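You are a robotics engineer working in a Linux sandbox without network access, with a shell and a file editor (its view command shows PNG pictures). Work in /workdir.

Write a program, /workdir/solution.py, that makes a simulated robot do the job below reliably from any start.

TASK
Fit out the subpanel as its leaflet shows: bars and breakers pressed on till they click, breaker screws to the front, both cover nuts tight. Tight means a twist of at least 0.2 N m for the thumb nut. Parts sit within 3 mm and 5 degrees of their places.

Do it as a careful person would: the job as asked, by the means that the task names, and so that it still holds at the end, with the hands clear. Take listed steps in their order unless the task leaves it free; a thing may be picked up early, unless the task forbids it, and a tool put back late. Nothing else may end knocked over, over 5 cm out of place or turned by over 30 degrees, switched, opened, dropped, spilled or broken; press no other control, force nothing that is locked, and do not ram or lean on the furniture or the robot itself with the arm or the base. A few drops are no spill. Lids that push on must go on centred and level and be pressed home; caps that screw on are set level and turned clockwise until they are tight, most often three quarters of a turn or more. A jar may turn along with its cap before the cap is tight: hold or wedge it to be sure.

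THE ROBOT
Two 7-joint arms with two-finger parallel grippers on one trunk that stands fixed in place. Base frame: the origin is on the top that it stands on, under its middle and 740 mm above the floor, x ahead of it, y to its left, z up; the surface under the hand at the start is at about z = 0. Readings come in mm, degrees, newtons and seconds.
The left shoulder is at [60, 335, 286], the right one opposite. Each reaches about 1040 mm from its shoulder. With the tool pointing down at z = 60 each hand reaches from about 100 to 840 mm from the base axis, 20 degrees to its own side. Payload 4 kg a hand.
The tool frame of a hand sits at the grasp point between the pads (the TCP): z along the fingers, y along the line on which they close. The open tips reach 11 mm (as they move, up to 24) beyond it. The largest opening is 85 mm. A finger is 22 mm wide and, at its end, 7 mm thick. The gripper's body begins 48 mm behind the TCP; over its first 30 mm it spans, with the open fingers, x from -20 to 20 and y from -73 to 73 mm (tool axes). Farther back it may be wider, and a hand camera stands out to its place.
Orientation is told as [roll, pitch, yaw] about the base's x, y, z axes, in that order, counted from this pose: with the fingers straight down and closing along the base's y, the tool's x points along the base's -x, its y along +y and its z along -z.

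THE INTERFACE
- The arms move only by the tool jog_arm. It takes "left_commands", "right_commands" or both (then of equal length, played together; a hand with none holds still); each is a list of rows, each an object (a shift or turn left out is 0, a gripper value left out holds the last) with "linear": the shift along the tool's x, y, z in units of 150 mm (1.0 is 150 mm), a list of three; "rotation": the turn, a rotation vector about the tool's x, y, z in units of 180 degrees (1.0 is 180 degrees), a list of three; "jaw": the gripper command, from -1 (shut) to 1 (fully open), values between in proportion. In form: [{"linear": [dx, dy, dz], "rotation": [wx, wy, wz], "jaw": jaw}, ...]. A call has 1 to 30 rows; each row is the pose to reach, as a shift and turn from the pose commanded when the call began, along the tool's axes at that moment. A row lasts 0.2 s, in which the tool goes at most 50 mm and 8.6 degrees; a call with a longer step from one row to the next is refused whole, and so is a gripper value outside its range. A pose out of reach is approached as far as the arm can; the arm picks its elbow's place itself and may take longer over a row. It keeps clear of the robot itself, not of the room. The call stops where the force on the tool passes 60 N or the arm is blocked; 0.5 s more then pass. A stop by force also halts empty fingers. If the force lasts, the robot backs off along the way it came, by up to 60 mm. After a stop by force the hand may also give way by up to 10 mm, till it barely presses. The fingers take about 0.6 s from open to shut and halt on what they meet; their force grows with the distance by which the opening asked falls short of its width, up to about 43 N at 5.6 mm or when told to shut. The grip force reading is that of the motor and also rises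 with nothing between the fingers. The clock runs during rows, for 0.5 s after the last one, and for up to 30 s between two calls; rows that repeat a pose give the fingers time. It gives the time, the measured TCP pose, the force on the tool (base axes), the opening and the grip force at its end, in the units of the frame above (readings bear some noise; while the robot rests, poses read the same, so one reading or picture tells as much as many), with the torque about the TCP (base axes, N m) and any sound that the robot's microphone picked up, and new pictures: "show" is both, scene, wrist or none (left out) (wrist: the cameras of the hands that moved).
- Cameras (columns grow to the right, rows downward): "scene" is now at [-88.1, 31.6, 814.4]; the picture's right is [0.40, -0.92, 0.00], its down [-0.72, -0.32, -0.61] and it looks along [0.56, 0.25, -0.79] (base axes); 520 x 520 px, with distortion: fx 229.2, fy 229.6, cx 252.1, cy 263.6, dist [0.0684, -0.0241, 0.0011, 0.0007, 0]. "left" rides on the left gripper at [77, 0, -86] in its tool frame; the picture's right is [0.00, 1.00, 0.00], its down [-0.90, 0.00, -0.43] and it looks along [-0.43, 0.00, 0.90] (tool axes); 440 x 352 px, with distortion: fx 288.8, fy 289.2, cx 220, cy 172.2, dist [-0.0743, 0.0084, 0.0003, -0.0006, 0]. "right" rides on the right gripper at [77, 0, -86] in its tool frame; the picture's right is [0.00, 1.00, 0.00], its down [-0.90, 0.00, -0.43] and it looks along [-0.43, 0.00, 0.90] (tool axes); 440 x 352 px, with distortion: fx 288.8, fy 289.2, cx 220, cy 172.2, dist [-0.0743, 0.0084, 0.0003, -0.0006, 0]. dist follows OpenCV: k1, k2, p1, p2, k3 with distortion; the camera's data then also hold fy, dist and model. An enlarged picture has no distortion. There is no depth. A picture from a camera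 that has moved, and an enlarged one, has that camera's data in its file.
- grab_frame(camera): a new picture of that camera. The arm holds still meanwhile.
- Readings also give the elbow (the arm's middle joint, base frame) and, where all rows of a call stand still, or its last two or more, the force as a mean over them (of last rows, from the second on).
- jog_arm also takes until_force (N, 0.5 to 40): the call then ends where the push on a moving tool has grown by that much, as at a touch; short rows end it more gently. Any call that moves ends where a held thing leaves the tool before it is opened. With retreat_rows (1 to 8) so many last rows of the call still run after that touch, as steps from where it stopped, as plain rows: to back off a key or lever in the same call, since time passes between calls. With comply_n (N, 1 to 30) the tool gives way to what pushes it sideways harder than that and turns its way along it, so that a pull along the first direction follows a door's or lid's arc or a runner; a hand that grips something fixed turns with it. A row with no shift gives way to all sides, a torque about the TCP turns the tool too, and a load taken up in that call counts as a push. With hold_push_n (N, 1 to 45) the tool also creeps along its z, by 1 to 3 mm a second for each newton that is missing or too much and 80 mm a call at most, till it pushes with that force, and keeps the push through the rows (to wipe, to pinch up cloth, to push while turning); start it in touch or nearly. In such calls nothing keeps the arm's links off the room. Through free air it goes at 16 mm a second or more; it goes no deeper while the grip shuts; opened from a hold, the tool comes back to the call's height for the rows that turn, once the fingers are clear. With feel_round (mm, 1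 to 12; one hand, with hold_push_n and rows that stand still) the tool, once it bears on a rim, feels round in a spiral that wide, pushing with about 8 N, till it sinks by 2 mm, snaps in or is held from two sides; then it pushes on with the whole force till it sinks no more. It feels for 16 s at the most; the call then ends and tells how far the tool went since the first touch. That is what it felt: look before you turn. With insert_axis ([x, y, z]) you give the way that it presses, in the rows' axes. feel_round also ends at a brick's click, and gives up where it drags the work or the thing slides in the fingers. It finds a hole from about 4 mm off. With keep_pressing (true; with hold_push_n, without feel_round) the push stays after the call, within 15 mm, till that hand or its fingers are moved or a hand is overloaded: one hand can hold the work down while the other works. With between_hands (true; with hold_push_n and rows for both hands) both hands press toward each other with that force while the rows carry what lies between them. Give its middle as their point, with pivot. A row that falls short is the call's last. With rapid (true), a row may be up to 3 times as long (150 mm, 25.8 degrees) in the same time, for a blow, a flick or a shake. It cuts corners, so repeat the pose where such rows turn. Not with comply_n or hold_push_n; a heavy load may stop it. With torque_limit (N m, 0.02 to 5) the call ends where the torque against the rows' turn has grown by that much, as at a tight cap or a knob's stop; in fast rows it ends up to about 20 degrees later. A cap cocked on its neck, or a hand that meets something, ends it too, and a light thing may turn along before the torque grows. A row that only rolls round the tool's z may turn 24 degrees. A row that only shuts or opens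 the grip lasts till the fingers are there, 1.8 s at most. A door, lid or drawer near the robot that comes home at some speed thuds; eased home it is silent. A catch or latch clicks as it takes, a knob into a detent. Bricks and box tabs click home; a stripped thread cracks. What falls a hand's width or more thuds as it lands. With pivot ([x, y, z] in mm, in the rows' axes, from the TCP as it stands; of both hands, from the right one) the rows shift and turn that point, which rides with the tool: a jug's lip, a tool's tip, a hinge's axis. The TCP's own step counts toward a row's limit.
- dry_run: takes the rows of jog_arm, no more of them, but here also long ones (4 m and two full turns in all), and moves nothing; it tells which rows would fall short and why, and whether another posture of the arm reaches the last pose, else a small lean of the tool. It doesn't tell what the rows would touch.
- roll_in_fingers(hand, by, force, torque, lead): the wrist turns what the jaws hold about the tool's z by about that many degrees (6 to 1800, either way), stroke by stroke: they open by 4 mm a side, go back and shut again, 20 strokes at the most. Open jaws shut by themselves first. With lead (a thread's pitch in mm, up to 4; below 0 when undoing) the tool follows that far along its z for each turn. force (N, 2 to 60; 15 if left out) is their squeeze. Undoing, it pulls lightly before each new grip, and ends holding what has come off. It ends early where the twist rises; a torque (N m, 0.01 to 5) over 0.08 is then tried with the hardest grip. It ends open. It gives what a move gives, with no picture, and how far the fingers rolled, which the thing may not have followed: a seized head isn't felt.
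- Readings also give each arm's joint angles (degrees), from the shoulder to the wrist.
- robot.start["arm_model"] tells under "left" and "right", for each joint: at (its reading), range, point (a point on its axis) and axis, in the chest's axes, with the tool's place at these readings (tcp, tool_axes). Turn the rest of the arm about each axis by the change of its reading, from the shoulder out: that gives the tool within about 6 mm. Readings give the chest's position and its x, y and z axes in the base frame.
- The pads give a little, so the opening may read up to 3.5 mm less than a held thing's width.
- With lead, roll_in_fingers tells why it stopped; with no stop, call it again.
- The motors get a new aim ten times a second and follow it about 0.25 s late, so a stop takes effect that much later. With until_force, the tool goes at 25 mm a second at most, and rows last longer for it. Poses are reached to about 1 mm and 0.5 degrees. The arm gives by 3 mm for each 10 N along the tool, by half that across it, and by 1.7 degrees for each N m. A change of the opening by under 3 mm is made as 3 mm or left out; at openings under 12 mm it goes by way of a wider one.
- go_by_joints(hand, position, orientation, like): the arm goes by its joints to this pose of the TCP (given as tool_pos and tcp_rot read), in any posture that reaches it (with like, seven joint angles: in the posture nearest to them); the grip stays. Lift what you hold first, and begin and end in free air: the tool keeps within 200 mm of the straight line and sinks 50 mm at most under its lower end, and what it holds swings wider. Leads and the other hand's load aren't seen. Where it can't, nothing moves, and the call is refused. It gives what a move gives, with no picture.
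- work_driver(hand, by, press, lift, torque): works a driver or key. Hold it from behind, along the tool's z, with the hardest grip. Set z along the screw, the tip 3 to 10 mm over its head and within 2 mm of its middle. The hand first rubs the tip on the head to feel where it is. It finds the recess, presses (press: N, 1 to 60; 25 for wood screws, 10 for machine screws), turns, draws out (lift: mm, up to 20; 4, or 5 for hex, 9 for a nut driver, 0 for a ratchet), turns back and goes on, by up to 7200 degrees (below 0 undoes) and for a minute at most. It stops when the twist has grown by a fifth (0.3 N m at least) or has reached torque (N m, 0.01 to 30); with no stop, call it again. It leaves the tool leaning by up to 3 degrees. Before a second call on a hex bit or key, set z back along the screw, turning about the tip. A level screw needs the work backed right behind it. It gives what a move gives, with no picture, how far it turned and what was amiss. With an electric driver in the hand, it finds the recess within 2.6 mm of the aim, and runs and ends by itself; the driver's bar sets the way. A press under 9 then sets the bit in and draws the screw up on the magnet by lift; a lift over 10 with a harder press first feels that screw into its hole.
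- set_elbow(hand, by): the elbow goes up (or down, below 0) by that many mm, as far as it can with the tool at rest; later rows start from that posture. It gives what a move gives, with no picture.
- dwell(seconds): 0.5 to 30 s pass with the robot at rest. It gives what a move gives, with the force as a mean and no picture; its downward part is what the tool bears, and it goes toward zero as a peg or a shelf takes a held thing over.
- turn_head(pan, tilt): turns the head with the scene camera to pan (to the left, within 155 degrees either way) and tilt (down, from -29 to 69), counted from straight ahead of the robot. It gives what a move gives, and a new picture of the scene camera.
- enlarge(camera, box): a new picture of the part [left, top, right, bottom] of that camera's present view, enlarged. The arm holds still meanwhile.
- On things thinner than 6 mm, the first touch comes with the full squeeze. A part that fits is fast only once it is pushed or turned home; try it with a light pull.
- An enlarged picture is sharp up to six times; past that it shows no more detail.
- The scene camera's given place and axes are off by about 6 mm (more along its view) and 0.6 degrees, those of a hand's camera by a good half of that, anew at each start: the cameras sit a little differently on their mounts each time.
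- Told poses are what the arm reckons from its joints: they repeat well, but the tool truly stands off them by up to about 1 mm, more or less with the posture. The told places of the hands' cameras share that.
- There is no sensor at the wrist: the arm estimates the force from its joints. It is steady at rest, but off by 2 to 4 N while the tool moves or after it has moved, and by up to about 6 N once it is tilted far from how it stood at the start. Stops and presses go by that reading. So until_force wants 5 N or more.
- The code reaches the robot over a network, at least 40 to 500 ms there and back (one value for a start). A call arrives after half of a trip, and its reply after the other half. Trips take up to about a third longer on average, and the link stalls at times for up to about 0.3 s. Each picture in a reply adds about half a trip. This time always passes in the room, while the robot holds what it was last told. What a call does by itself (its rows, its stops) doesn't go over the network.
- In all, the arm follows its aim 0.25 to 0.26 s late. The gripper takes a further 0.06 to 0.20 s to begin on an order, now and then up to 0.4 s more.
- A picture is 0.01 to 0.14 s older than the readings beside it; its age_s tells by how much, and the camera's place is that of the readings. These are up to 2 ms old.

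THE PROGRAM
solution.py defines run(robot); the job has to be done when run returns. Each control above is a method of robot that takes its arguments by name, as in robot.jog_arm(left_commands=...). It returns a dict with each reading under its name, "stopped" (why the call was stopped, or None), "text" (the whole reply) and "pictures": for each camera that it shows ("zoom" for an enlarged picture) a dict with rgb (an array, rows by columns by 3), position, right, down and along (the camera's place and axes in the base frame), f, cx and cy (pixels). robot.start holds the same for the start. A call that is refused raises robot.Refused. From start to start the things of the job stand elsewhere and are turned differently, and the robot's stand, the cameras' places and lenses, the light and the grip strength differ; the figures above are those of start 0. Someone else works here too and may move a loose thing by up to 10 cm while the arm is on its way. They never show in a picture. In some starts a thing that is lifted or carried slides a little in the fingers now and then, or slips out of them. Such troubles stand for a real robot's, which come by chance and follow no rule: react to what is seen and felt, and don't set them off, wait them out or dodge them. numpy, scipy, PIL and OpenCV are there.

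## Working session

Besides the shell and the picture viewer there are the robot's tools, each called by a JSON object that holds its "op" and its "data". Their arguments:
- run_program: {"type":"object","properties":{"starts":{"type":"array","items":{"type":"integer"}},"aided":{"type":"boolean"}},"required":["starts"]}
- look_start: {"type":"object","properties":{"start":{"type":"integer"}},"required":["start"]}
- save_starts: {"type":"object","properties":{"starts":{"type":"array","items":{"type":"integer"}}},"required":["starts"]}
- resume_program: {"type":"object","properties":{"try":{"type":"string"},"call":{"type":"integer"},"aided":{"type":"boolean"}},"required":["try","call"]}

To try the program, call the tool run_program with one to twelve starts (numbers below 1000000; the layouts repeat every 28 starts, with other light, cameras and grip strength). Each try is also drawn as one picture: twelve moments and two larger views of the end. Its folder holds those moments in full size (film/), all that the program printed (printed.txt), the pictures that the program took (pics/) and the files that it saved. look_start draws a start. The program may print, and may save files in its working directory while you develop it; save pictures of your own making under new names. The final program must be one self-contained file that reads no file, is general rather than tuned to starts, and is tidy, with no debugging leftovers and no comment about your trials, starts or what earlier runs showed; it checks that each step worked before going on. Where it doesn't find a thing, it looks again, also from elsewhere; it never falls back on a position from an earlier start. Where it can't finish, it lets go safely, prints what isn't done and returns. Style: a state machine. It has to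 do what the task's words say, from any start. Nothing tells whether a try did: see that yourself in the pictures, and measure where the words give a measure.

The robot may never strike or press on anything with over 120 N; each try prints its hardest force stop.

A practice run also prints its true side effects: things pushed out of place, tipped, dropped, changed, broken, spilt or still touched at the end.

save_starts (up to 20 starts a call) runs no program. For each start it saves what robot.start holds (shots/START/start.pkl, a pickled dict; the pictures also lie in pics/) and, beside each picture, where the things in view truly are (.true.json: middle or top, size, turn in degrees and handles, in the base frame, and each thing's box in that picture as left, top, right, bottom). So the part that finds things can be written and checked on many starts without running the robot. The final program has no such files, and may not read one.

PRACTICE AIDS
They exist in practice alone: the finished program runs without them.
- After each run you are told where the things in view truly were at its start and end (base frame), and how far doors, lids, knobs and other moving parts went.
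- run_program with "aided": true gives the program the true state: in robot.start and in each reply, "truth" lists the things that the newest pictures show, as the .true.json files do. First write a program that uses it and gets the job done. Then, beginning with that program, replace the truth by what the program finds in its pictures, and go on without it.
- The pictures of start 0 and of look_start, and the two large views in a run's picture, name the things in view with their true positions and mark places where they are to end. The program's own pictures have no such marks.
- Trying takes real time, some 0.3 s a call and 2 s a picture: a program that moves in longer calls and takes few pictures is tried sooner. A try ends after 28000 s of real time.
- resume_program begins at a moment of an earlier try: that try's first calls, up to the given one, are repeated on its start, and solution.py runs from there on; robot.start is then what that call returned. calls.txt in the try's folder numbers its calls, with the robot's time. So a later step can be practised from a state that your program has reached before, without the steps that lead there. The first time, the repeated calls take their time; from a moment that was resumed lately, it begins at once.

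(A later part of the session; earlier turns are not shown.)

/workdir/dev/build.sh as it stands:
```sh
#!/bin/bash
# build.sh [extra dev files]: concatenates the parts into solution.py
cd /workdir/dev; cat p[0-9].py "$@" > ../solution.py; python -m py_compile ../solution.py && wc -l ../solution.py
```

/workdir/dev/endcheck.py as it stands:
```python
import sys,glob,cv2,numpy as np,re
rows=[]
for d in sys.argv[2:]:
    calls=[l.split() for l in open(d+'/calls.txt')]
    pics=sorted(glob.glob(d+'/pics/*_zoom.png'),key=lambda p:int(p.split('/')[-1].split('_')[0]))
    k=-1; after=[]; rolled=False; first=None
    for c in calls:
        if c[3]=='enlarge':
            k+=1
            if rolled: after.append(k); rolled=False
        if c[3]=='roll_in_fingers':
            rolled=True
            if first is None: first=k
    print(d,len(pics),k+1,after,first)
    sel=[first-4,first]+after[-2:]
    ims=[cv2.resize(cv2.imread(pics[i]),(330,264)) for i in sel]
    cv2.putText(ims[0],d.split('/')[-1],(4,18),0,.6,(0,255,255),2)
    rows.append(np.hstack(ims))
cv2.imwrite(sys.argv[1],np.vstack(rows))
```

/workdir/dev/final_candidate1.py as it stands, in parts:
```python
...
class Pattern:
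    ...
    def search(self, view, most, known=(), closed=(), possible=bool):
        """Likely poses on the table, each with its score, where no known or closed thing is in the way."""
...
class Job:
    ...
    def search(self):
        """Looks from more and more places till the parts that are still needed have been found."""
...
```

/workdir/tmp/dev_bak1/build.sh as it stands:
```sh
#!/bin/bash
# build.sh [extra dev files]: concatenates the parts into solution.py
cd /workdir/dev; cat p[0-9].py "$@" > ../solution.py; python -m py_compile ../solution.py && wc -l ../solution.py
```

{"op": "run_program", "data": {"starts": [16809,2812,2817,2819]}}

```text
start 16809: the program ran to its end; ended at 1493 s after 662 calls; force stops 0; side effects: none; picture: runs/040_start16809/film.png
truly, at the start (base frame, mm): cable grommet middle [699.0, 400.0, 14.0], turned -161.0 degrees; cable grommet middle [700.0, 361.0, 14.0], turned 174.0 degrees; cable grommet middle [617.0, 431.0, 14.0], turned -153.0 degrees; subpanel cover middle [268.0, 271.0, 12.0], turned -96.0 degrees; neutral bar middle [460.0, 327.0, 12.0], turned 177.0 degrees; ground bar middle [605.0, 340.0, 12.0], turned -171.0 degrees; main breaker middle [782.0, 160.0, 34.0], turned 174.0 degrees; red double breaker middle [842.0, 362.0, 34.0], turned 166.0 degrees; yellow breaker middle [908.0, 246.0, 34.0], turned 169.0 degrees; yellow breaker middle [753.0, 373.0, 34.0], turned -161.0 degrees; white breaker middle [1019.0, 201.0, 34.0], turned -162.0 degrees; blue breaker middle [761.0, 278.0, 34.0], turned -148.0 degrees; white breaker middle [901.0, 362.0, 34.0], turned -178.0 degrees; yellow breaker middle [859.0, 167.0, 34.0], turned -176.0 degrees; blue breaker middle [958.0,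 263.0, 34.0], turned -175.0 degrees; blue breaker middle [925.0, 150.0, 34.0], turned 179.0 degrees
truly, at the end (base frame, mm): cable grommet middle [441.0, 304.0, 42.0], turned -180.0 degrees; cable grommet middle [550.0, 303.0, 42.0], turned 180.0 degrees; cable grommet middle [660.0, 303.0, 42.0], turned 180.0 degrees; subpanel cover middle [551.0, 215.0, 68.0], turned -180.0 degrees; neutral bar middle [615.0, 268.0, 34.0], turned -180.0 degrees; ground bar middle [485.0, 268.0, 34.0], turned 180.0 degrees; main breaker middle [664.0, 193.0, 48.0], turned 180.0 degrees; red double breaker middle [626.0, 193.0, 48.0], turned 180.0 degrees; yellow breaker middle [502.0, 193.0, 48.0], turned -180.0 degrees; yellow breaker middle [598.0, 193.0, 48.0], turned 180.0 degrees; white breaker middle [522.0, 193.0, 48.0], turned 180.0 degrees; blue breaker middle [541.0, 193.0, 48.0], turned 180.0 degrees; white breaker middle [560.0, 193.0, 48.0], turned 180.0 degrees; yellow breaker middle [579.0, 193.0, 48.0], turned 180.0 degrees; blue breaker middle [464.0, 193.0, 48.0], turned 180.0 degrees; blue breaker middle [483.0, 193.0, 48.0], turned 180.0 degrees
[step 6 call 192 view 41] Trouble in carry: stopped in row 5 (left hand): the held thing left the tool; the commanded pose is now the measured one
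[step 14 call 409 view 82] Trouble in carry: stopped in row 6 (left hand): the held thing left the tool; the commanded pose is now the measured one
[step 14 call 435 view 88] Trouble in carry: stopped in row 6 (left hand): the held thing left the tool; the commanded pose is now the measured one
The subpanel is fitted out.
robot time 1493 real 1769 cpu 107 views 130 calls 662

start 2812: the program ran to its end; ended at 1340 s after 578 calls; force stops 0; side effects: none; picture: runs/040_start2812/film.png
truly, at the start (base frame, mm): cable grommet middle [715.0, 421.0, 14.0], turned 174.0 degrees; cable grommet middle [653.0, 427.0, 14.0], turned 177.0 degrees; cable grommet middle [545.0, 416.0, 14.0], turned 165.0 degrees; subpanel cover middle [211.0, 265.0, 12.0], turned -90.0 degrees; neutral bar middle [471.0, 324.0, 12.0], turned 170.0 degrees; ground bar middle [674.0, 357.0, 12.0], turned 160.0 degrees; main breaker middle [789.0, 112.0, 34.0], turned 170.0 degrees; red double breaker middle [842.0, 393.0, 34.0], turned 180.0 degrees; yellow breaker middle [909.0, 269.0, 34.0], turned -170.0 degrees; yellow breaker middle [768.0, 412.0, 34.0], turned -168.0 degrees; white breaker middle [975.0, 111.0, 34.0], turned -169.0 degrees; blue breaker middle [748.0, 244.0, 34.0], turned -166.0 degrees; white breaker middle [896.0, 379.0, 34.0], turned 176.0 degrees; yellow breaker middle [857.0, 108.0, 34.0], turned -177.0 degrees; blue breaker middle [1002.0, 220.0, 34.0], turned 156.0 degrees; blue breaker middle [922.0, 139.0, 34.0], turned -161.0 degrees
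truly, at the end (base frame, mm): cable grommet middle [440.0, 303.0, 42.0], turned -180.0 degrees; cable grommet middle [550.0, 304.0, 42.0], turned 180.0 degrees; cable grommet middle [660.0, 303.0, 42.0], turned -180.0 degrees; subpanel cover middle [550.0, 214.0, 68.0], turned 180.0 degrees; neutral bar middle [615.0, 268.0, 34.0], turned 180.0 degrees; ground bar middle [485.0, 268.0, 34.0], turned -180.0 degrees; main breaker middle [664.0, 193.0, 48.0], turned 180.0 degrees; red double breaker middle [626.0, 193.0, 48.0], turned -180.0 degrees; yellow breaker middle [502.0, 193.0, 48.0], turned -180.0 degrees; yellow breaker middle [598.0, 193.0, 48.0], turned 180.0 degrees; white breaker middle [522.0, 193.0, 48.0], turned 180.0 degrees; blue breaker middle [541.0, 193.0, 48.0], turned -180.0 degrees; white breaker middle [560.0, 193.0, 48.0], turned 180.0 degrees; yellow breaker middle [579.0, 193.0, 48.0], turned -180.0 degrees; blue breaker middle [464.0, 193.0, 48.0], turned -180.0 degrees; blue breaker middle [483.0, 193.0, 48.0], turned -180.0 degrees
The subpanel is fitted out.
robot time 1340 real 1490 cpu 74 views 109 calls 578

start 2817: the program ran to its end; ended at 1447 s after 682 calls; force stops 0; side effects: none; picture: runs/040_start2817/film.png
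truly, at the start (base frame, mm): cable grommet middle [681.0, 390.0, 14.0], turned 170.0 degrees; cable grommet middle [636.0, 434.0, 14.0], turned -158.0 degrees; cable grommet middle [583.0, 446.0, 14.0], turned -177.0 degrees; subpanel cover middle [258.0, 250.0, 12.0], turned -102.0 degrees; neutral bar middle [499.0, 338.0, 12.0], turned 167.0 degrees; ground bar middle [625.0, 341.0, 12.0], turned 162.0 degrees; main breaker middle [777.0, 153.0, 34.0], turned 174.0 degrees; red double breaker middle [839.0, 367.0, 34.0], turned 170.0 degrees; yellow breaker middle [912.0, 272.0, 34.0], turned -176.0 degrees; yellow breaker middle [731.0, 358.0, 34.0], turned 174.0 degrees; white breaker middle [993.0, 148.0, 34.0], turned -161.0 degrees; blue breaker middle [760.0, 258.0, 34.0], turned -157.0 degrees; white breaker middle [911.0, 414.0, 34.0], turned -172.0 degrees; yellow breaker middle [855.0, 138.0, 34.0], turned -172.0 degrees; blue breaker middle [999.0, 271.0, 34.0], turned 176.0 degrees; blue breaker middle [932.0, 149.0, 34.0], turned 169.0 degrees
truly, at the end (base frame, mm): cable grommet middle [440.0, 304.0, 42.0], turned 180.0 degrees; cable grommet middle [550.0, 303.0, 42.0], turned 180.0 degrees; cable grommet middle [660.0, 303.0, 42.0], turned -180.0 degrees; subpanel cover middle [550.0, 214.0, 68.0], turned -180.0 degrees; neutral bar middle [615.0, 268.0, 34.0], turned 180.0 degrees; ground bar middle [485.0, 268.0, 34.0], turned 180.0 degrees; main breaker middle [664.0, 193.0, 48.0], turned -180.0 degrees; red double breaker middle [626.0, 193.0, 48.0], turned 180.0 degrees; yellow breaker middle [579.0, 193.0, 48.0], turned -180.0 degrees; yellow breaker middle [502.0, 193.0, 48.0], turned 180.0 degrees; white breaker middle [522.0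, 193.0, 48.0], turned 180.0 degrees; blue breaker middle [541.0, 193.0, 48.0], turned 180.0 degrees; white breaker middle [560.0, 193.0, 48.0], turned -180.0 degrees; yellow breaker middle [598.0, 193.0, 48.0], turned 180.0 degrees; blue breaker middle [464.0, 193.0, 48.0], turned 180.0 degrees; blue breaker middle [483.0, 193.0, 48.0], turned 180.0 degrees
[step 4 call 129 view 28] Trouble in carry: stopped in row 6 (left hand): the held thing left the tool; the commanded pose is now the measured one
[step 8 call 290 view 61] Trouble in carry: stopped in row 5 (left hand): the held thing left the tool; the commanded pose is now the measured one
[step 15 call 517 view 104] Trouble in carry: stopped in row 6 (left hand): the held thing left the tool; the commanded pose is now the measured one
The subpanel is fitted out.
robot time 1446 real 1693 cpu 128 views 135 calls 682

start 2819: the program ran to its end; ended at 1289 s after 584 calls; force stops 0; side effects: none; picture: runs/040_start2819/film.png
truly, at the start (base frame, mm): cable grommet middle [688.0, 431.0, 14.0], turned 171.0 degrees; cable grommet middle [633.0, 314.0, 14.0], turned 173.0 degrees; cable grommet middle [603.0, 406.0, 14.0], turned 174.0 degrees; subpanel cover middle [236.0, 253.0, 12.0], turned -87.0 degrees; neutral bar middle [435.0, 343.0, 12.0], turned -155.0 degrees; ground bar middle [593.0, 364.0, 12.0], turned 179.0 degrees; main breaker middle [783.0, 144.0, 34.0], turned 172.0 degrees; red double breaker middle [856.0, 408.0, 34.0], turned 177.0 degrees; yellow breaker middle [912.0, 262.0, 34.0], turned 173.0 degrees; yellow breaker middle [772.0, 366.0, 34.0], turned 168.0 degrees; white breaker middle [1014.0, 242.0, 34.0], turned 165.0 degrees; blue breaker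 middle [800.0, 241.0, 34.0], turned -165.0 degrees; white breaker middle [917.0, 395.0, 34.0], turned 155.0 degrees; yellow breaker middle [850.0, 155.0, 34.0], turned -168.0 degrees; blue breaker middle [976.0, 143.0, 34.0], turned 152.0 degrees; blue breaker middle [898.0, 157.0, 34.0], turned -175.0 degrees
truly, at the end (base frame, mm): cable grommet middle [550.0, 303.0, 42.0], turned -180.0 degrees; cable grommet middle [440.0, 303.0, 42.0], turned 180.0 degrees; cable grommet middle [660.0, 304.0, 42.0], turned 180.0 degrees; subpanel cover middle [550.0, 215.0, 68.0], turned -180.0 degrees; neutral bar middle [615.0, 268.0, 34.0], turned 180.0 degrees; ground bar middle [485.0, 268.0, 34.0], turned 180.0 degrees; main breaker middle [664.0, 193.0, 48.0], turned 180.0 degrees; red double breaker middle [626.0, 193.0, 48.0], turned 180.0 degrees; yellow breaker middle [502.0, 193.0, 48.0], turned 180.0 degrees; yellow breaker middle [598.0, 193.0, 48.0], turned -180.0 degrees; white breaker middle [522.0, 193.0, 48.0], turned 180.0 degrees; blue breaker middle [541.0, 193.0, 48.0], turned 180.0 degrees; white breaker middle [560.0, 193.0, 48.0], turned -180.0 degrees; yellow breaker middle [579.0, 193.0, 48.0], turned 180.0 degrees; blue breaker middle [464.0, 193.0, 48.0], turned 180.0 degrees; blue breaker middle [483.0, 193.0, 48.0], turned 180.0 degrees
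The subpanel is fitted out.
robot time 1289 real 1474 cpu 75 views 112 calls 584
```

```bash
cd /workdir; python - <<'E'
import glob,re
from collections import Counter
for f in sorted(glob.glob('runs/040*/log.txt')):
    L=open(f).read().split('\n'); n=Counter(); out=[]
    for i,l in enumerate(L):
        m=re.match(r'(\w+) \[(.*) #',l)
        if m: state,kind=m.groups(); n['insert']+=state=='insert'
        if ' go_b ' in l: n[state]+=1
        if l.startswith('align [cover'): out.append(re.search(r'j=\[.*?\]',L[i+1]).group(0))
        if 'rose to the torque' in l: n['tight']+=1
    print(f.split('/')[1],dict(n),out)
E
cd dev; ./build.sh; cp ../solution.py final_candidate2.py; grep -c "open(\|pickle\|DEV" ../solution.py; diff final_candidate1.py final_candidate2.py | grep -c '^[<>]'
```

```text
040_start16809 {'insert': 20, 'prepare': 1, 'find_box': 1, 'inspect': 4, 'tight': 2} ['j=[41, 27, 34, 130, 44, -11, -60]']
040_start2812 {'insert': 20, 'prepare': 1, 'inspect': 7, 'tight': 2} ['j=[57, 37, 58, 135, 47, -27, -68]']
040_start2817 {'insert': 21, 'prepare': 1, 'inspect': 4, 'tight': 2} ['j=[41, 28, 33, 129, 41, -10, -58]']
040_start2819 {'insert': 20, 'prepare': 1, 'inspect': 7, 'tight': 2} ['j=[27, 25, 16, 124, 20, 4, -34]']
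1803 ../solution.py
0
46
```

{"op": "run_program", "data": {"starts": [28003,56004,84011,112013,140015,168018]}}

```text
start 28003: the program ran to its end; ended at 1341 s after 590 calls; force stops 0; side effects: none; picture: runs/041_start28003/film.png
truly, at the start (base frame, mm): cable grommet middle [669.0, 432.0, 14.0], turned 162.0 degrees; cable grommet middle [602.0, 409.0, 14.0], turned -171.0 degrees; cable grommet middle [546.0, 427.0, 14.0], turned 170.0 degrees; subpanel cover middle [264.0, 274.0, 12.0], turned -97.0 degrees; neutral bar middle [462.0, 345.0, 12.0], turned -161.0 degrees; ground bar middle [612.0, 334.0, 12.0], turned 174.0 degrees; main breaker middle [760.0, 103.0, 34.0], turned -180.0 degrees; red double breaker middle [843.0, 387.0, 34.0], turned 166.0 degrees; yellow breaker middle [882.0, 276.0, 34.0], turned -180.0 degrees; yellow breaker middle [769.0, 367.0, 34.0], turned 154.0 degrees; white breaker middle [972.0, 122.0, 34.0], turned 165.0 degrees; blue breaker middle [772.0, 213.0, 34.0], turned 169.0 degrees; white breaker middle [921.0, 362.0, 34.0], turned -176.0 degrees; yellow breaker middle [828.0, 153.0, 34.0], turned 161.0 degrees; blue breaker middle [972.0, 257.0, 34.0], turned 166.0 degrees; blue breaker middle [894.0, 105.0, 34.0], turned -167.0 degrees
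truly, at the end (base frame, mm): cable grommet middle [441.0, 303.0, 42.0], turned 180.0 degrees; cable grommet middle [551.0, 303.0, 42.0], turned 180.0 degrees; cable grommet middle [660.0, 303.0, 42.0], turned 180.0 degrees; subpanel cover middle [550.0, 216.0, 68.0], turned 180.0 degrees; neutral bar middle [615.0, 268.0, 34.0], turned 180.0 degrees; ground bar middle [485.0, 268.0, 34.0], turned 180.0 degrees; main breaker middle [664.0, 193.0, 48.0], turned 180.0 degrees; red double breaker middle [626.0, 193.0, 48.0], turned 180.0 degrees; yellow breaker middle [502.0, 193.0, 48.0], turned 180.0 degrees; yellow breaker middle [598.0, 193.0, 48.0], turned 180.0 degrees; white breaker middle [522.0, 193.0, 48.0], turned -180.0 degrees; blue breaker middle [541.0, 193.0, 48.0], turned 180.0 degrees; white breaker middle [560.0, 193.0, 48.0], turned 180.0 degrees; yellow breaker middle [579.0, 193.0, 48.0], turned 180.0 degrees; blue breaker middle [464.0, 193.0, 48.0], turned 180.0 degrees; blue breaker middle [483.0, 193.0, 48.0], turned -180.0 degrees
The subpanel is fitted out.

start 56004: the program ran to its end; ended at 1442 s after 602 calls; force stops 0; side effects: none; picture: runs/041_start56004/film.png
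truly, at the start (base frame, mm): cable grommet middle [740.0, 348.0, 14.0], turned -172.0 degrees; cable grommet middle [640.0, 404.0, 14.0], turned 154.0 degrees; cable grommet middle [517.0, 431.0, 14.0], turned -158.0 degrees; subpanel cover middle [257.0, 259.0, 12.0], turned -96.0 degrees; neutral bar middle [464.0, 334.0, 12.0], turned -169.0 degrees; ground bar middle [598.0, 329.0, 12.0], turned 166.0 degrees; main breaker middle [735.0, 102.0, 34.0], turned 154.0 degrees; red double breaker middle [854.0, 372.0, 34.0], turned 166.0 degrees; yellow breaker middle [884.0, 255.0, 34.0], turned -179.0 degrees; yellow breaker middle [791.0, 354.0, 34.0], turned 168.0 degrees; white breaker middle [979.0, 101.0, 34.0], turned 164.0 degrees; blue breaker middle [796.0, 255.0, 34.0], turned -170.0 degrees; white breaker middle [924.0, 350.0, 34.0], turned 178.0 degrees; yellow breaker middle [842.0, 111.0, 34.0], turned -177.0 degrees; blue breaker middle [959.0, 196.0, 34.0], turned -166.0 degrees; blue breaker middle [914.0, 122.0, 34.0], turned -179.0 degrees
truly, at the end (base frame, mm): cable grommet middle [440.0, 303.0, 42.0], turned 180.0 degrees; cable grommet middle [551.0, 303.0, 42.0], turned -180.0 degrees; cable grommet middle [660.0, 304.0, 42.0], turned -180.0 degrees; subpanel cover middle [551.0, 214.0, 68.0], turned 180.0 degrees; neutral bar middle [615.0, 268.0, 34.0], turned -180.0 degrees; ground bar middle [485.0, 268.0, 34.0], turned -180.0 degrees; main breaker middle [664.0, 193.0, 48.0], turned 180.0 degrees; red double breaker middle [626.0, 193.0, 48.0], turned 180.0 degrees; yellow breaker middle [502.0, 193.0, 48.0], turned 180.0 degrees; yellow breaker middle [598.0, 193.0, 48.0], turned 180.0 degrees; white breaker middle [522.0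, 193.0, 48.0], turned 180.0 degrees; blue breaker middle [541.0, 193.0, 48.0], turned 180.0 degrees; white breaker middle [560.0, 193.0, 48.0], turned -180.0 degrees; yellow breaker middle [579.0, 193.0, 48.0], turned 180.0 degrees; blue breaker middle [464.0, 193.0, 48.0], turned 180.0 degrees; blue breaker middle [483.0, 193.0, 48.0], turned -180.0 degrees
Trouble in set_down: the neutral bar met something on its way down
Trouble in set_down: the neutral bar met something on its way down
Trouble in carry: stopped in row 6 (left hand): the held thing left the tool; the commanded pose is now the measured one
The subpanel is fitted out.

start 84011: the program ran to its end; ended at 1434 s after 611 calls; force stops 0; side effects: none; picture: runs/041_start84011/film.png
truly, at the start (base frame, mm): cable grommet middle [644.0, 334.0, 14.0], turned -173.0 degrees; cable grommet middle [494.0, 361.0, 14.0], turned -178.0 degrees; cable grommet middle [513.0, 419.0, 14.0], turned 173.0 degrees; subpanel cover middle [268.0, 241.0, 12.0], turned -96.0 degrees; neutral bar middle [497.0, 320.0, 12.0], turned -173.0 degrees; ground bar middle [586.0, 371.0, 12.0], turned -180.0 degrees; main breaker middle [768.0, 163.0, 34.0], turned 166.0 degrees; red double breaker middle [837.0, 361.0, 34.0], turned 174.0 degrees; yellow breaker middle [898.0, 256.0, 34.0], turned 177.0 degrees; yellow breaker middle [729.0, 299.0, 34.0], turned -166.0 degrees; white breaker middle [1017.0, 230.0, 34.0], turned 163.0 degrees; blue breaker middle [774.0, 266.0, 34.0], turned -175.0 degrees; white breaker middle [911.0, 395.0, 34.0], turned -150.0 degrees; yellow breaker middle [837.0, 168.0, 34.0], turned -158.0 degrees; blue breaker middle [939.0, 254.0, 34.0], turned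 177.0 degrees; blue breaker middle [888.0, 151.0, 34.0], turned 173.0 degrees
truly, at the end (base frame, mm): cable grommet middle [440.0, 303.0, 42.0], turned -180.0 degrees; cable grommet middle [660.0, 303.0, 42.0], turned -180.0 degrees; cable grommet middle [550.0, 303.0, 42.0], turned -180.0 degrees; subpanel cover middle [551.0, 215.0, 68.0], turned -180.0 degrees; neutral bar middle [615.0, 268.0, 34.0], turned 180.0 degrees; ground bar middle [485.0, 268.0, 34.0], turned 180.0 degrees; main breaker middle [664.0, 193.0, 48.0], turned 180.0 degrees; red double breaker middle [626.0, 193.0, 48.0], turned -180.0 degrees; yellow breaker middle [502.0, 193.0, 48.0], turned 180.0 degrees; yellow breaker middle [598.0, 193.0, 48.0], turned 180.0 degrees; white breaker middle [522.0, 193.0, 48.0], turned 180.0 degrees; blue breaker middle [541.0, 193.0, 48.0], turned 180.0 degrees; white breaker middle [560.0, 193.0, 48.0], turned -180.0 degrees; yellow breaker middle [579.0, 193.0, 48.0], turned 180.0 degrees; blue breaker middle [464.0, 193.0, 48.0], turned 180.0 degrees; blue breaker middle [483.0, 193.0, 48.0], turned 180.0 degrees
Trouble in carry: stopped in row 4 (left hand): the held thing left the tool; the commanded pose is now the measured one
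The subpanel is fitted out.

start 112013: the program ran to its end; ended at 1347 s after 577 calls; force stops 0; side effects: none; picture: runs/041_start112013/film.png
truly, at the start (base frame, mm): cable grommet middle [603.0, 356.0, 14.0], turned -173.0 degrees; cable grommet middle [641.0, 428.0, 14.0], turned 164.0 degrees; cable grommet middle [533.0, 444.0, 14.0], turned -177.0 degrees; subpanel cover middle [253.0, 246.0, 12.0], turned -88.0 degrees; neutral bar middle [478.0, 360.0, 12.0], turned 173.0 degrees; ground bar middle [564.0, 316.0, 12.0], turned -177.0 degrees; main breaker middle [782.0, 144.0, 34.0], turned 171.0 degrees; red double breaker middle [849.0, 390.0, 34.0], turned 178.0 degrees; yellow breaker middle [892.0, 246.0, 34.0], turned 179.0 degrees; yellow breaker middle [736.0, 377.0, 34.0], turned 167.0 degrees; white breaker middle [1012.0, 242.0, 34.0], turned 171.0 degrees; blue breaker middle [793.0, 346.0, 34.0], turned -167.0 degrees; white breaker middle [917.0, 358.0, 34.0], turned -163.0 degrees; yellow breaker middle [838.0, 145.0, 34.0], turned -175.0 degrees; blue breaker middle [963.0, 244.0, 34.0], turned -178.0 degrees; blue breaker middle [903.0, 136.0, 34.0], turned -152.0 degrees
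truly, at the end (base frame, mm): cable grommet middle [550.0, 304.0, 42.0], turned 180.0 degrees; cable grommet middle [441.0, 304.0, 42.0], turned -180.0 degrees; cable grommet middle [660.0, 304.0, 42.0], turned 180.0 degrees; subpanel cover middle [551.0, 215.0, 68.0], turned 180.0 degrees; neutral bar middle [615.0, 268.0, 34.0], turned 180.0 degrees; ground bar middle [485.0, 268.0, 34.0], turned 180.0 degrees; main breaker middle [664.0, 193.0, 48.0], turned 180.0 degrees; red double breaker middle [626.0, 193.0, 48.0], turned 180.0 degrees; yellow breaker middle [502.0, 193.0, 48.0], turned 180.0 degrees; yellow breaker middle [598.0, 193.0, 48.0], turned -180.0 degrees; white breaker middle [522.0, 193.0, 48.0], turned 180.0 degrees; blue breaker middle [541.0, 193.0, 48.0], turned 180.0 degrees; white breaker middle [560.0, 193.0, 48.0], turned -180.0 degrees; yellow breaker middle [579.0, 193.0, 48.0], turned 180.0 degrees; blue breaker middle [464.0, 193.0, 48.0], turned 180.0 degrees; blue breaker middle [483.0, 193.0, 48.0], turned 180.0 degrees
The subpanel is fitted out.

start 140015: the program ran to its end; ended at 1320 s after 576 calls; force stops 0; side effects: none; picture: runs/041_start140015/film.png
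truly, at the start (base frame, mm): cable grommet middle [690.0, 423.0, 14.0], turned 171.0 degrees; cable grommet middle [604.0, 362.0, 14.0], turned -164.0 degrees; cable grommet middle [529.0, 436.0, 14.0], turned 162.0 degrees; subpanel cover middle [238.0, 249.0, 12.0], turned -89.0 degrees; neutral bar middle [412.0, 354.0, 12.0], turned -163.0 degrees; ground bar middle [591.0, 320.0, 12.0], turned 172.0 degrees; main breaker middle [793.0, 169.0, 34.0], turned 172.0 degrees; red double breaker middle [850.0, 366.0, 34.0], turned 172.0 degrees; yellow breaker middle [921.0, 253.0, 34.0], turned -167.0 degrees; yellow breaker middle [740.0, 291.0, 34.0], turned -178.0 degrees; white breaker middle [968.0, 154.0, 34.0], turned -179.0 degrees; blue breaker middle [806.0, 271.0, 34.0], turned 180.0 degrees; white breaker middle [908.0, 347.0, 34.0], turned 173.0 degrees; yellow breaker middle [856.0, 152.0, 34.0], turned 168.0 degrees; blue breaker middle [964.0, 248.0, 34.0], turned 179.0 degrees; blue breaker middle [927.0, 152.0, 34.0], turned 178.0 degrees
truly, at the end (base frame, mm): cable grommet middle [440.0, 304.0, 42.0], turned 180.0 degrees; cable grommet middle [550.0, 304.0, 42.0], turned 180.0 degrees; cable grommet middle [660.0, 303.0, 42.0], turned 180.0 degrees; subpanel cover middle [551.0, 214.0, 68.0], turned 180.0 degrees; neutral bar middle [615.0, 268.0, 34.0], turned -180.0 degrees; ground bar middle [485.0, 268.0, 34.0], turned 180.0 degrees; main breaker middle [664.0, 193.0, 48.0], turned 180.0 degrees; red double breaker middle [626.0, 193.0, 48.0], turned 180.0 degrees; yellow breaker middle [502.0, 193.0, 48.0], turned 180.0 degrees; yellow breaker middle [598.0, 193.0, 48.0], turned 180.0 degrees; white breaker middle [522.0, 193.0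, 48.0], turned 180.0 degrees; blue breaker middle [541.0, 193.0, 48.0], turned 180.0 degrees; white breaker middle [560.0, 193.0, 48.0], turned 179.0 degrees; yellow breaker middle [579.0, 193.0, 48.0], turned 180.0 degrees; blue breaker middle [464.0, 193.0, 48.0], turned 180.0 degrees; blue breaker middle [483.0, 193.0, 48.0], turned 180.0 degrees
The subpanel is fitted out.

start 168018: the program ran to its end; ended at 1326 s after 588 calls; force stops 0; side effects: none; picture: runs/041_start168018/film.png
truly, at the start (base frame, mm): cable grommet middle [673.0, 434.0, 14.0], turned -148.0 degrees; cable grommet middle [671.0, 349.0, 14.0], turned -151.0 degrees; cable grommet middle [508.0, 423.0, 14.0], turned -148.0 degrees; subpanel cover middle [213.0, 236.0, 12.0], turned -91.0 degrees; neutral bar middle [390.0, 323.0, 12.0], turned -159.0 degrees; ground bar middle [576.0, 337.0, 12.0], turned -176.0 degrees; main breaker middle [790.0, 142.0, 34.0], turned 168.0 degrees; red double breaker middle [831.0, 376.0, 34.0], turned -177.0 degrees; yellow breaker middle [887.0, 250.0, 34.0], turned 172.0 degrees; yellow breaker middle [735.0, 313.0, 34.0], turned 173.0 degrees; white breaker middle [962.0, 144.0, 34.0], turned 154.0 degrees; blue breaker middle [798.0, 243.0, 34.0], turned 176.0 degrees; white breaker middle [922.0, 397.0, 34.0], turned 170.0 degrees; yellow breaker middle [863.0, 130.0, 34.0], turned 170.0 degrees; blue breaker middle [988.0, 239.0, 34.0], turned -163.0 degrees; blue breaker middle [910.0, 154.0, 34.0], turned -179.0 degrees
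truly, at the end (base frame, mm): cable grommet middle [440.0, 303.0, 42.0], turned 180.0 degrees; cable grommet middle [550.0, 303.0, 42.0], turned -180.0 degrees; cable grommet middle [660.0, 303.0, 42.0], turned -180.0 degrees; subpanel cover middle [550.0, 215.0, 68.0], turned -180.0 degrees; neutral bar middle [615.0, 268.0, 34.0], turned 180.0 degrees; ground bar middle [485.0, 268.0, 34.0], turned 180.0 degrees; main breaker middle [664.0, 193.0, 48.0], turned -180.0 degrees; red double breaker middle [626.0, 193.0, 48.0], turned 180.0 degrees; yellow breaker middle [579.0, 193.0, 48.0], turned -180.0 degrees; yellow breaker middle [502.0, 193.0, 48.0], turned 180.0 degrees; white breaker middle [522.0, 193.0, 48.0], turned -180.0 degrees; blue breaker middle [541.0, 193.0, 48.0], turned 180.0 degrees; white breaker middle [560.0, 193.0, 48.0], turned -180.0 degrees; yellow breaker middle [598.0, 193.0, 48.0], turned 180.0 degrees; blue breaker middle [464.0, 193.0, 48.0], turned 180.0 degrees; blue breaker middle [483.0, 193.0, 48.0], turned 180.0 degrees
The subpanel is fitted out.
```

```bash
cd /workdir; python dev/endcheck.py tmp/end4.png runs/041_start* >/dev/null; python -c "
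import cv2; im=cv2.imread('tmp/end4.png'); cv2.imwrite('tmp/end4.png',cv2.resize(im,None,fx=.66,fy=.66,interpolation=cv2.INTER_AREA))"
```

```text
(no output)
```

View /workdir/tmp/end4.png

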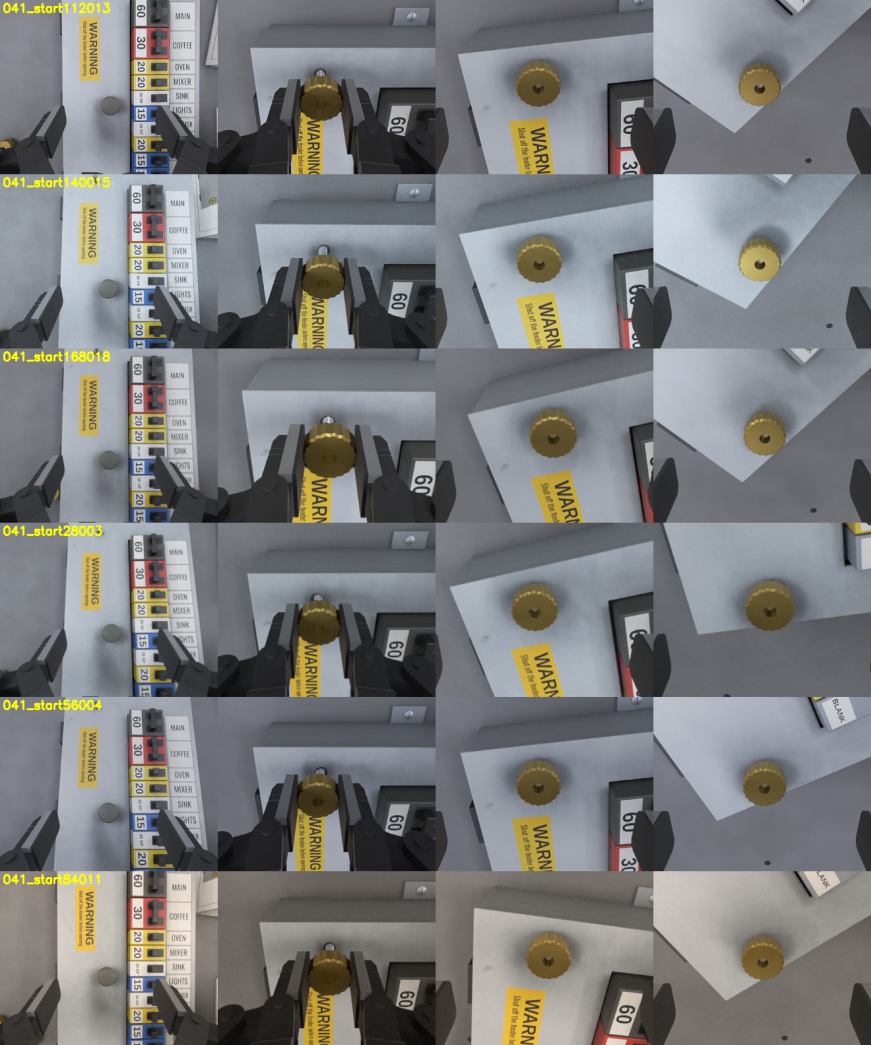

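```bash
cd /workdir && cmp solution.py dev/final_candidate2.py && echo same && wc -l solution.py && ls runs | tail -12
```

```text
same
1803 solution.py
038_start3
039_start3
040_start16809
040_start2812
040_start2817
040_start2819
041_start112013
041_start140015
041_start168018
041_start28003
041_start56004
041_start84011
```

{"op": "run_program", "data": {"starts": [196014,224016,252000,280009,308025,336026]}}

```text
start 196014: the program ran to its end; ended at 1320 s after 597 calls; force stops 0; side effects: none; picture: runs/042_start196014/film.png
truly, at the start (base frame, mm): cable grommet middle [743.0, 276.0, 14.0], turned 179.0 degrees; cable grommet middle [625.0, 387.0, 14.0], turned -169.0 degrees; cable grommet middle [683.0, 398.0, 14.0], turned 168.0 degrees; subpanel cover middle [246.0, 243.0, 12.0], turned -97.0 degrees; neutral bar middle [456.0, 337.0, 12.0], turned 172.0 degrees; ground bar middle [640.0, 337.0, 12.0], turned -161.0 degrees; main breaker middle [788.0, 159.0, 34.0], turned 164.0 degrees; red double breaker middle [861.0, 403.0, 34.0], turned 176.0 degrees; yellow breaker middle [913.0, 260.0, 34.0], turned 166.0 degrees; yellow breaker middle [805.0, 376.0, 34.0], turned 165.0 degrees; white breaker middle [946.0, 119.0, 34.0], turned -177.0 degrees; blue breaker middle [741.0, 365.0, 34.0], turned 153.0 degrees; white breaker middle [914.0, 386.0, 34.0], turned 175.0 degrees; yellow breaker middle [802.0, 268.0, 34.0], turned -178.0 degrees; blue breaker middle [965.0, 237.0, 34.0], turned -168.0 degrees; blue breaker middle [865.0, 150.0, 34.0], turned -161.0 degrees
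truly, at the end (base frame, mm): cable grommet middle [440.0, 304.0, 42.0], turned -180.0 degrees; cable grommet middle [660.0, 303.0, 42.0], turned -180.0 degrees; cable grommet middle [550.0, 303.0, 42.0], turned 180.0 degrees; subpanel cover middle [551.0, 216.0, 68.0], turned 180.0 degrees; neutral bar middle [615.0, 268.0, 34.0], turned 180.0 degrees; ground bar middle [485.0, 268.0, 34.0], turned 180.0 degrees; main breaker middle [664.0, 193.0, 48.0], turned -180.0 degrees; red double breaker middle [626.0, 193.0, 48.0], turned 180.0 degrees; yellow breaker middle [502.0, 193.0, 48.0], turned -180.0 degrees; yellow breaker middle [579.0, 193.0, 48.0], turned -180.0 degrees; white breaker middle [522.0, 193.0, 48.0], turned -180.0 degrees; blue breaker middle [541.0, 193.0, 48.0], turned -180.0 degrees; white breaker middle [560.0, 193.0, 48.0], turned -180.0 degrees; yellow breaker middle [598.0, 193.0, 48.0], turned -180.0 degrees; blue breaker middle [464.0, 193.0, 48.0], turned -180.0 degrees; blue breaker middle [483.0, 193.0, 48.0], turned -180.0 degrees
The subpanel is fitted out.

start 224016: the program ran to its end; ended at 1362 s after 609 calls; force stops 0; side effects: none; picture: runs/042_start224016/film.png
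truly, at the start (base frame, mm): cable grommet middle [752.0, 414.0, 14.0], turned 172.0 degrees; cable grommet middle [608.0, 398.0, 14.0], turned 168.0 degrees; cable grommet middle [529.0, 425.0, 14.0], turned 160.0 degrees; subpanel cover middle [221.0, 270.0, 12.0], turned -94.0 degrees; neutral bar middle [397.0, 345.0, 12.0], turned 167.0 degrees; ground bar middle [611.0, 354.0, 12.0], turned 174.0 degrees; main breaker middle [791.0, 150.0, 34.0], turned 176.0 degrees; red double breaker middle [849.0, 364.0, 34.0], turned 172.0 degrees; yellow breaker middle [905.0, 266.0, 34.0], turned 175.0 degrees; yellow breaker middle [798.0, 382.0, 34.0], turned -180.0 degrees; white breaker middle [998.0, 149.0, 34.0], turned 168.0 degrees; blue breaker middle [736.0, 259.0, 34.0], turned 163.0 degrees; white breaker middle [922.0, 396.0, 34.0], turned -174.0 degrees; yellow breaker middle [841.0, 140.0, 34.0], turned 180.0 degrees; blue breaker middle [996.0, 245.0, 34.0], turned -162.0 degrees; blue breaker middle [918.0, 147.0, 34.0], turned 177.0 degrees
truly, at the end (base frame, mm): cable grommet middle [440.0, 304.0, 42.0], turned -180.0 degrees; cable grommet middle [550.0, 304.0, 42.0], turned -180.0 degrees; cable grommet middle [660.0, 304.0, 42.0], turned 180.0 degrees; subpanel cover middle [550.0, 215.0, 68.0], turned -180.0 degrees; neutral bar middle [615.0, 268.0, 34.0], turned -180.0 degrees; ground bar middle [485.0, 268.0, 34.0], turned 180.0 degrees; main breaker middle [664.0, 193.0, 48.0], turned -180.0 degrees; red double breaker middle [626.0, 193.0, 48.0], turned -180.0 degrees; yellow breaker middle [502.0, 193.0, 48.0], turned -180.0 degrees; yellow breaker middle [598.0, 193.0, 48.0], turned -180.0 degrees; white breaker middle [522.0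, 193.0, 48.0], turned 180.0 degrees; blue breaker middle [483.0, 193.0, 48.0], turned 180.0 degrees; white breaker middle [560.0, 193.0, 48.0], turned -180.0 degrees; yellow breaker middle [579.0, 193.0, 48.0], turned -180.0 degrees; blue breaker middle [464.0, 193.0, 48.0], turned 180.0 degrees; blue breaker middle [541.0, 193.0, 48.0], turned -180.0 degrees
Trouble in carry: stopped in row 5 (left hand): the held thing left the tool; the commanded pose is now the measured one
The subpanel is fitted out.

start 252000: the program ran to its end; ended at 1479 s after 626 calls; force stops 0; side effects: none; picture: runs/042_start252000/film.png
truly, at the start (base frame, mm): cable grommet middle [610.0, 326.0, 14.0], turned 166.0 degrees; cable grommet middle [665.0, 412.0, 14.0], turned 178.0 degrees; cable grommet middle [610.0, 439.0, 14.0], turned -169.0 degrees; subpanel cover middle [249.0, 231.0, 12.0], turned -92.0 degrees; neutral bar middle [467.0, 355.0, 12.0], turned -176.0 degrees; ground bar middle [622.0, 373.0, 12.0], turned 175.0 degrees; main breaker middle [736.0, 127.0, 34.0], turned -177.0 degrees; red double breaker middle [835.0, 385.0, 34.0], turned -166.0 degrees; yellow breaker middle [912.0, 273.0, 34.0], turned 155.0 degrees; yellow breaker middle [727.0, 325.0, 34.0], turned -178.0 degrees; white breaker middle [978.0, 160.0, 34.0], turned 176.0 degrees; blue breaker middle [799.0, 250.0, 34.0], turned -174.0 degrees; white breaker middle [907.0, 392.0, 34.0], turned -171.0 degrees; yellow breaker middle [824.0, 123.0, 34.0], turned 163.0 degrees; blue breaker middle [979.0, 265.0, 34.0], turned 152.0 degrees; blue breaker middle [923.0, 104.0, 34.0], turned 149.0 degrees
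truly, at the end (base frame, mm): cable grommet middle [441.0, 303.0, 42.0], turned -180.0 degrees; cable grommet middle [550.0, 303.0, 42.0], turned 180.0 degrees; cable grommet middle [660.0, 303.0, 42.0], turned -180.0 degrees; subpanel cover middle [550.0, 214.0, 68.0], turned 180.0 degrees; neutral bar middle [615.0, 268.0, 34.0], turned -180.0 degrees; ground bar middle [485.0, 268.0, 34.0], turned -180.0 degrees; main breaker middle [664.0, 193.0, 48.0], turned 180.0 degrees; red double breaker middle [626.0, 193.0, 48.0], turned 180.0 degrees; yellow breaker middle [579.0, 193.0, 48.0], turned -180.0 degrees; yellow breaker middle [502.0, 193.0, 48.0], turned 180.0 degrees; white breaker middle [522.0, 193.0, 48.0], turned 180.0 degrees; blue breaker middle [541.0, 193.0, 48.0], turned 180.0 degrees; white breaker middle [560.0, 193.0, 48.0], turned 180.0 degrees; yellow breaker middle [598.0, 193.0, 48.0], turned 180.0 degrees; blue breaker middle [464.0, 193.0, 48.0], turned 180.0 degrees; blue breaker middle [483.0, 193.0, 48.0], turned -180.0 degrees
Trouble in carry: stopped in row 6 (left hand): the held thing left the tool; the commanded pose is now the measured one
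The subpanel is fitted out.

start 280009: the program ran to its end; ended at 1283 s after 590 calls; force stops 0; side effects: none; picture: runs/042_start280009/film.png
truly, at the start (base frame, mm): cable grommet middle [699.0, 401.0, 14.0], turned -161.0 degrees; cable grommet middle [700.0, 362.0, 14.0], turned 174.0 degrees; cable grommet middle [617.0, 432.0, 14.0], turned -153.0 degrees; subpanel cover middle [268.0, 271.0, 12.0], turned -96.0 degrees; neutral bar middle [460.0, 327.0, 12.0], turned 177.0 degrees; ground bar middle [605.0, 341.0, 12.0], turned -171.0 degrees; main breaker middle [782.0, 160.0, 34.0], turned 174.0 degrees; red double breaker middle [842.0, 363.0, 34.0], turned 166.0 degrees; yellow breaker middle [908.0, 247.0, 34.0], turned 169.0 degrees; yellow breaker middle [753.0, 374.0, 34.0], turned -161.0 degrees; white breaker middle [1019.0, 201.0, 34.0], turned -162.0 degrees; blue breaker middle [761.0, 279.0, 34.0], turned -148.0 degrees; white breaker middle [901.0, 362.0, 34.0], turned -178.0 degrees; yellow breaker middle [858.0, 168.0, 34.0], turned -176.0 degrees; blue breaker middle [958.0, 263.0, 34.0], turned -175.0 degrees; blue breaker middle [925.0, 150.0, 34.0], turned 179.0 degrees
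truly, at the end (base frame, mm): cable grommet middle [440.0, 303.0, 42.0], turned -180.0 degrees; cable grommet middle [550.0, 303.0, 42.0], turned -180.0 degrees; cable grommet middle [660.0, 303.0, 42.0], turned 180.0 degrees; subpanel cover middle [550.0, 214.0, 68.0], turned -180.0 degrees; neutral bar middle [615.0, 268.0, 34.0], turned -180.0 degrees; ground bar middle [485.0, 268.0, 34.0], turned 180.0 degrees; main breaker middle [664.0, 193.0, 48.0], turned -180.0 degrees; red double breaker middle [626.0, 193.0, 48.0], turned -180.0 degrees; yellow breaker middle [502.0, 193.0, 48.0], turned -180.0 degrees; yellow breaker middle [598.0, 193.0, 48.0], turned -180.0 degrees; white breaker middle [521.0, 193.0, 48.0], turned -180.0 degrees; blue breaker middle [540.0, 193.0, 48.0], turned -180.0 degrees; white breaker middle [560.0, 193.0, 48.0], turned -180.0 degrees; yellow breaker middle [579.0, 193.0, 48.0], turned -180.0 degrees; blue breaker middle [464.0, 193.0, 48.0], turned 180.0 degrees; blue breaker middle [483.0, 193.0, 48.0], turned -180.0 degrees
The subpanel is fitted out.

start 308025: the program ran to its end; ended at 1473 s after 676 calls; force stops 0; side effects: none; picture: runs/042_start308025/film.png
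truly, at the start (base frame, mm): cable grommet middle [643.0, 442.0, 14.0], turned 178.0 degrees; cable grommet middle [681.0, 403.0, 14.0], turned -172.0 degrees; cable grommet middle [617.0, 406.0, 14.0], turned -162.0 degrees; subpanel cover middle [242.0, 279.0, 12.0], turned -94.0 degrees; neutral bar middle [479.0, 323.0, 12.0], turned -177.0 degrees; ground bar middle [641.0, 340.0, 12.0], turned -163.0 degrees; main breaker middle [770.0, 164.0, 34.0], turned 165.0 degrees; red double breaker middle [834.0, 387.0, 34.0], turned -173.0 degrees; yellow breaker middle [889.0, 269.0, 34.0], turned -176.0 degrees; yellow breaker middle [742.0, 368.0, 34.0], turned 166.0 degrees; white breaker middle [984.0, 160.0, 34.0], turned -151.0 degrees; blue breaker middle [763.0, 260.0, 34.0], turned -169.0 degrees; white breaker middle [913.0, 371.0, 34.0], turned 166.0 degrees; yellow breaker middle [858.0, 153.0, 34.0], turned -179.0 degrees; blue breaker middle [1002.0, 271.0, 34.0], turned -169.0 degrees; blue breaker middle [900.0, 139.0, 34.0], turned 176.0 degrees
truly, at the end (base frame, mm): cable grommet middle [550.0, 303.0, 42.0], turned 180.0 degrees; cable grommet middle [440.0, 304.0, 42.0], turned 180.0 degrees; cable grommet middle [660.0, 303.0, 42.0], turned 180.0 degrees; subpanel cover middle [550.0, 215.0, 68.0], turned -180.0 degrees; neutral bar middle [615.0, 268.0, 34.0], turned -180.0 degrees; ground bar middle [485.0, 268.0, 34.0], turned 180.0 degrees; main breaker middle [664.0, 193.0, 48.0], turned 180.0 degrees; red double breaker middle [626.0, 193.0, 48.0], turned 180.0 degrees; yellow breaker middle [502.0, 193.0, 48.0], turned 180.0 degrees; yellow breaker middle [598.0, 193.0, 48.0], turned -180.0 degrees; white breaker middle [522.0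, 193.0, 48.0], turned -180.0 degrees; blue breaker middle [541.0, 193.0, 48.0], turned 180.0 degrees; white breaker middle [560.0, 193.0, 48.0], turned 180.0 degrees; yellow breaker middle [579.0, 193.0, 48.0], turned 180.0 degrees; blue breaker middle [464.0, 193.0, 48.0], turned 180.0 degrees; blue breaker middle [483.0, 193.0, 48.0], turned 180.0 degrees
Trouble in choose: no neutral bar was found that can be grasped
Trouble in grasp: the fingers met something on the way to the cover
The subpanel is fitted out.

start 336026: the program ran to its end; ended at 1372 s after 612 calls; force stops 0; side effects: none; picture: runs/042_start336026/film.png
truly, at the start (base frame, mm): cable grommet middle [664.0, 386.0, 14.0], turned 175.0 degrees; cable grommet middle [609.0, 400.0, 14.0], turned -171.0 degrees; cable grommet middle [553.0, 404.0, 14.0], turned -175.0 degrees; subpanel cover middle [235.0, 257.0, 12.0], turned -94.0 degrees; neutral bar middle [444.0, 337.0, 12.0], turned -168.0 degrees; ground bar middle [607.0, 349.0, 12.0], turned -180.0 degrees; main breaker middle [786.0, 159.0, 34.0], turned -174.0 degrees; red double breaker middle [855.0, 389.0, 34.0], turned -162.0 degrees; yellow breaker middle [913.0, 277.0, 34.0], turned 178.0 degrees; yellow breaker middle [733.0, 364.0, 34.0], turned 161.0 degrees; white breaker middle [1018.0, 197.0, 34.0], turned 174.0 degrees; blue breaker middle [797.0, 315.0, 34.0], turned 177.0 degrees; white breaker middle [926.0, 371.0, 34.0], turned -174.0 degrees; yellow breaker middle [847.0, 153.0, 34.0], turned -159.0 degrees; blue breaker middle [962.0, 253.0, 34.0], turned 173.0 degrees; blue breaker middle [950.0, 141.0, 34.0], turned 155.0 degrees
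truly, at the end (base frame, mm): cable grommet middle [440.0, 303.0, 42.0], turned 180.0 degrees; cable grommet middle [550.0, 303.0, 42.0], turned -180.0 degrees; cable grommet middle [660.0, 303.0, 42.0], turned -180.0 degrees; subpanel cover middle [550.0, 214.0, 68.0], turned -180.0 degrees; neutral bar middle [615.0, 268.0, 34.0], turned -180.0 degrees; ground bar middle [485.0, 268.0, 34.0], turned 180.0 degrees; main breaker middle [664.0, 193.0, 48.0], turned 180.0 degrees; red double breaker middle [626.0, 193.0, 48.0], turned 180.0 degrees; yellow breaker middle [502.0, 193.0, 48.0], turned -180.0 degrees; yellow breaker middle [598.0, 193.0, 48.0], turned -180.0 degrees; white breaker middle [522.0, 193.0, 48.0], turned 180.0 degrees; blue breaker middle [541.0, 193.0, 48.0], turned 180.0 degrees; white breaker middle [560.0, 193.0, 48.0], turned -180.0 degrees; yellow breaker middle [579.0, 193.0, 48.0], turned 180.0 degrees; blue breaker middle [483.0, 193.0, 48.0], turned -180.0 degrees; blue breaker middle [464.0, 193.0, 48.0], turned 180.0 degrees
The subpanel is fitted out.
```

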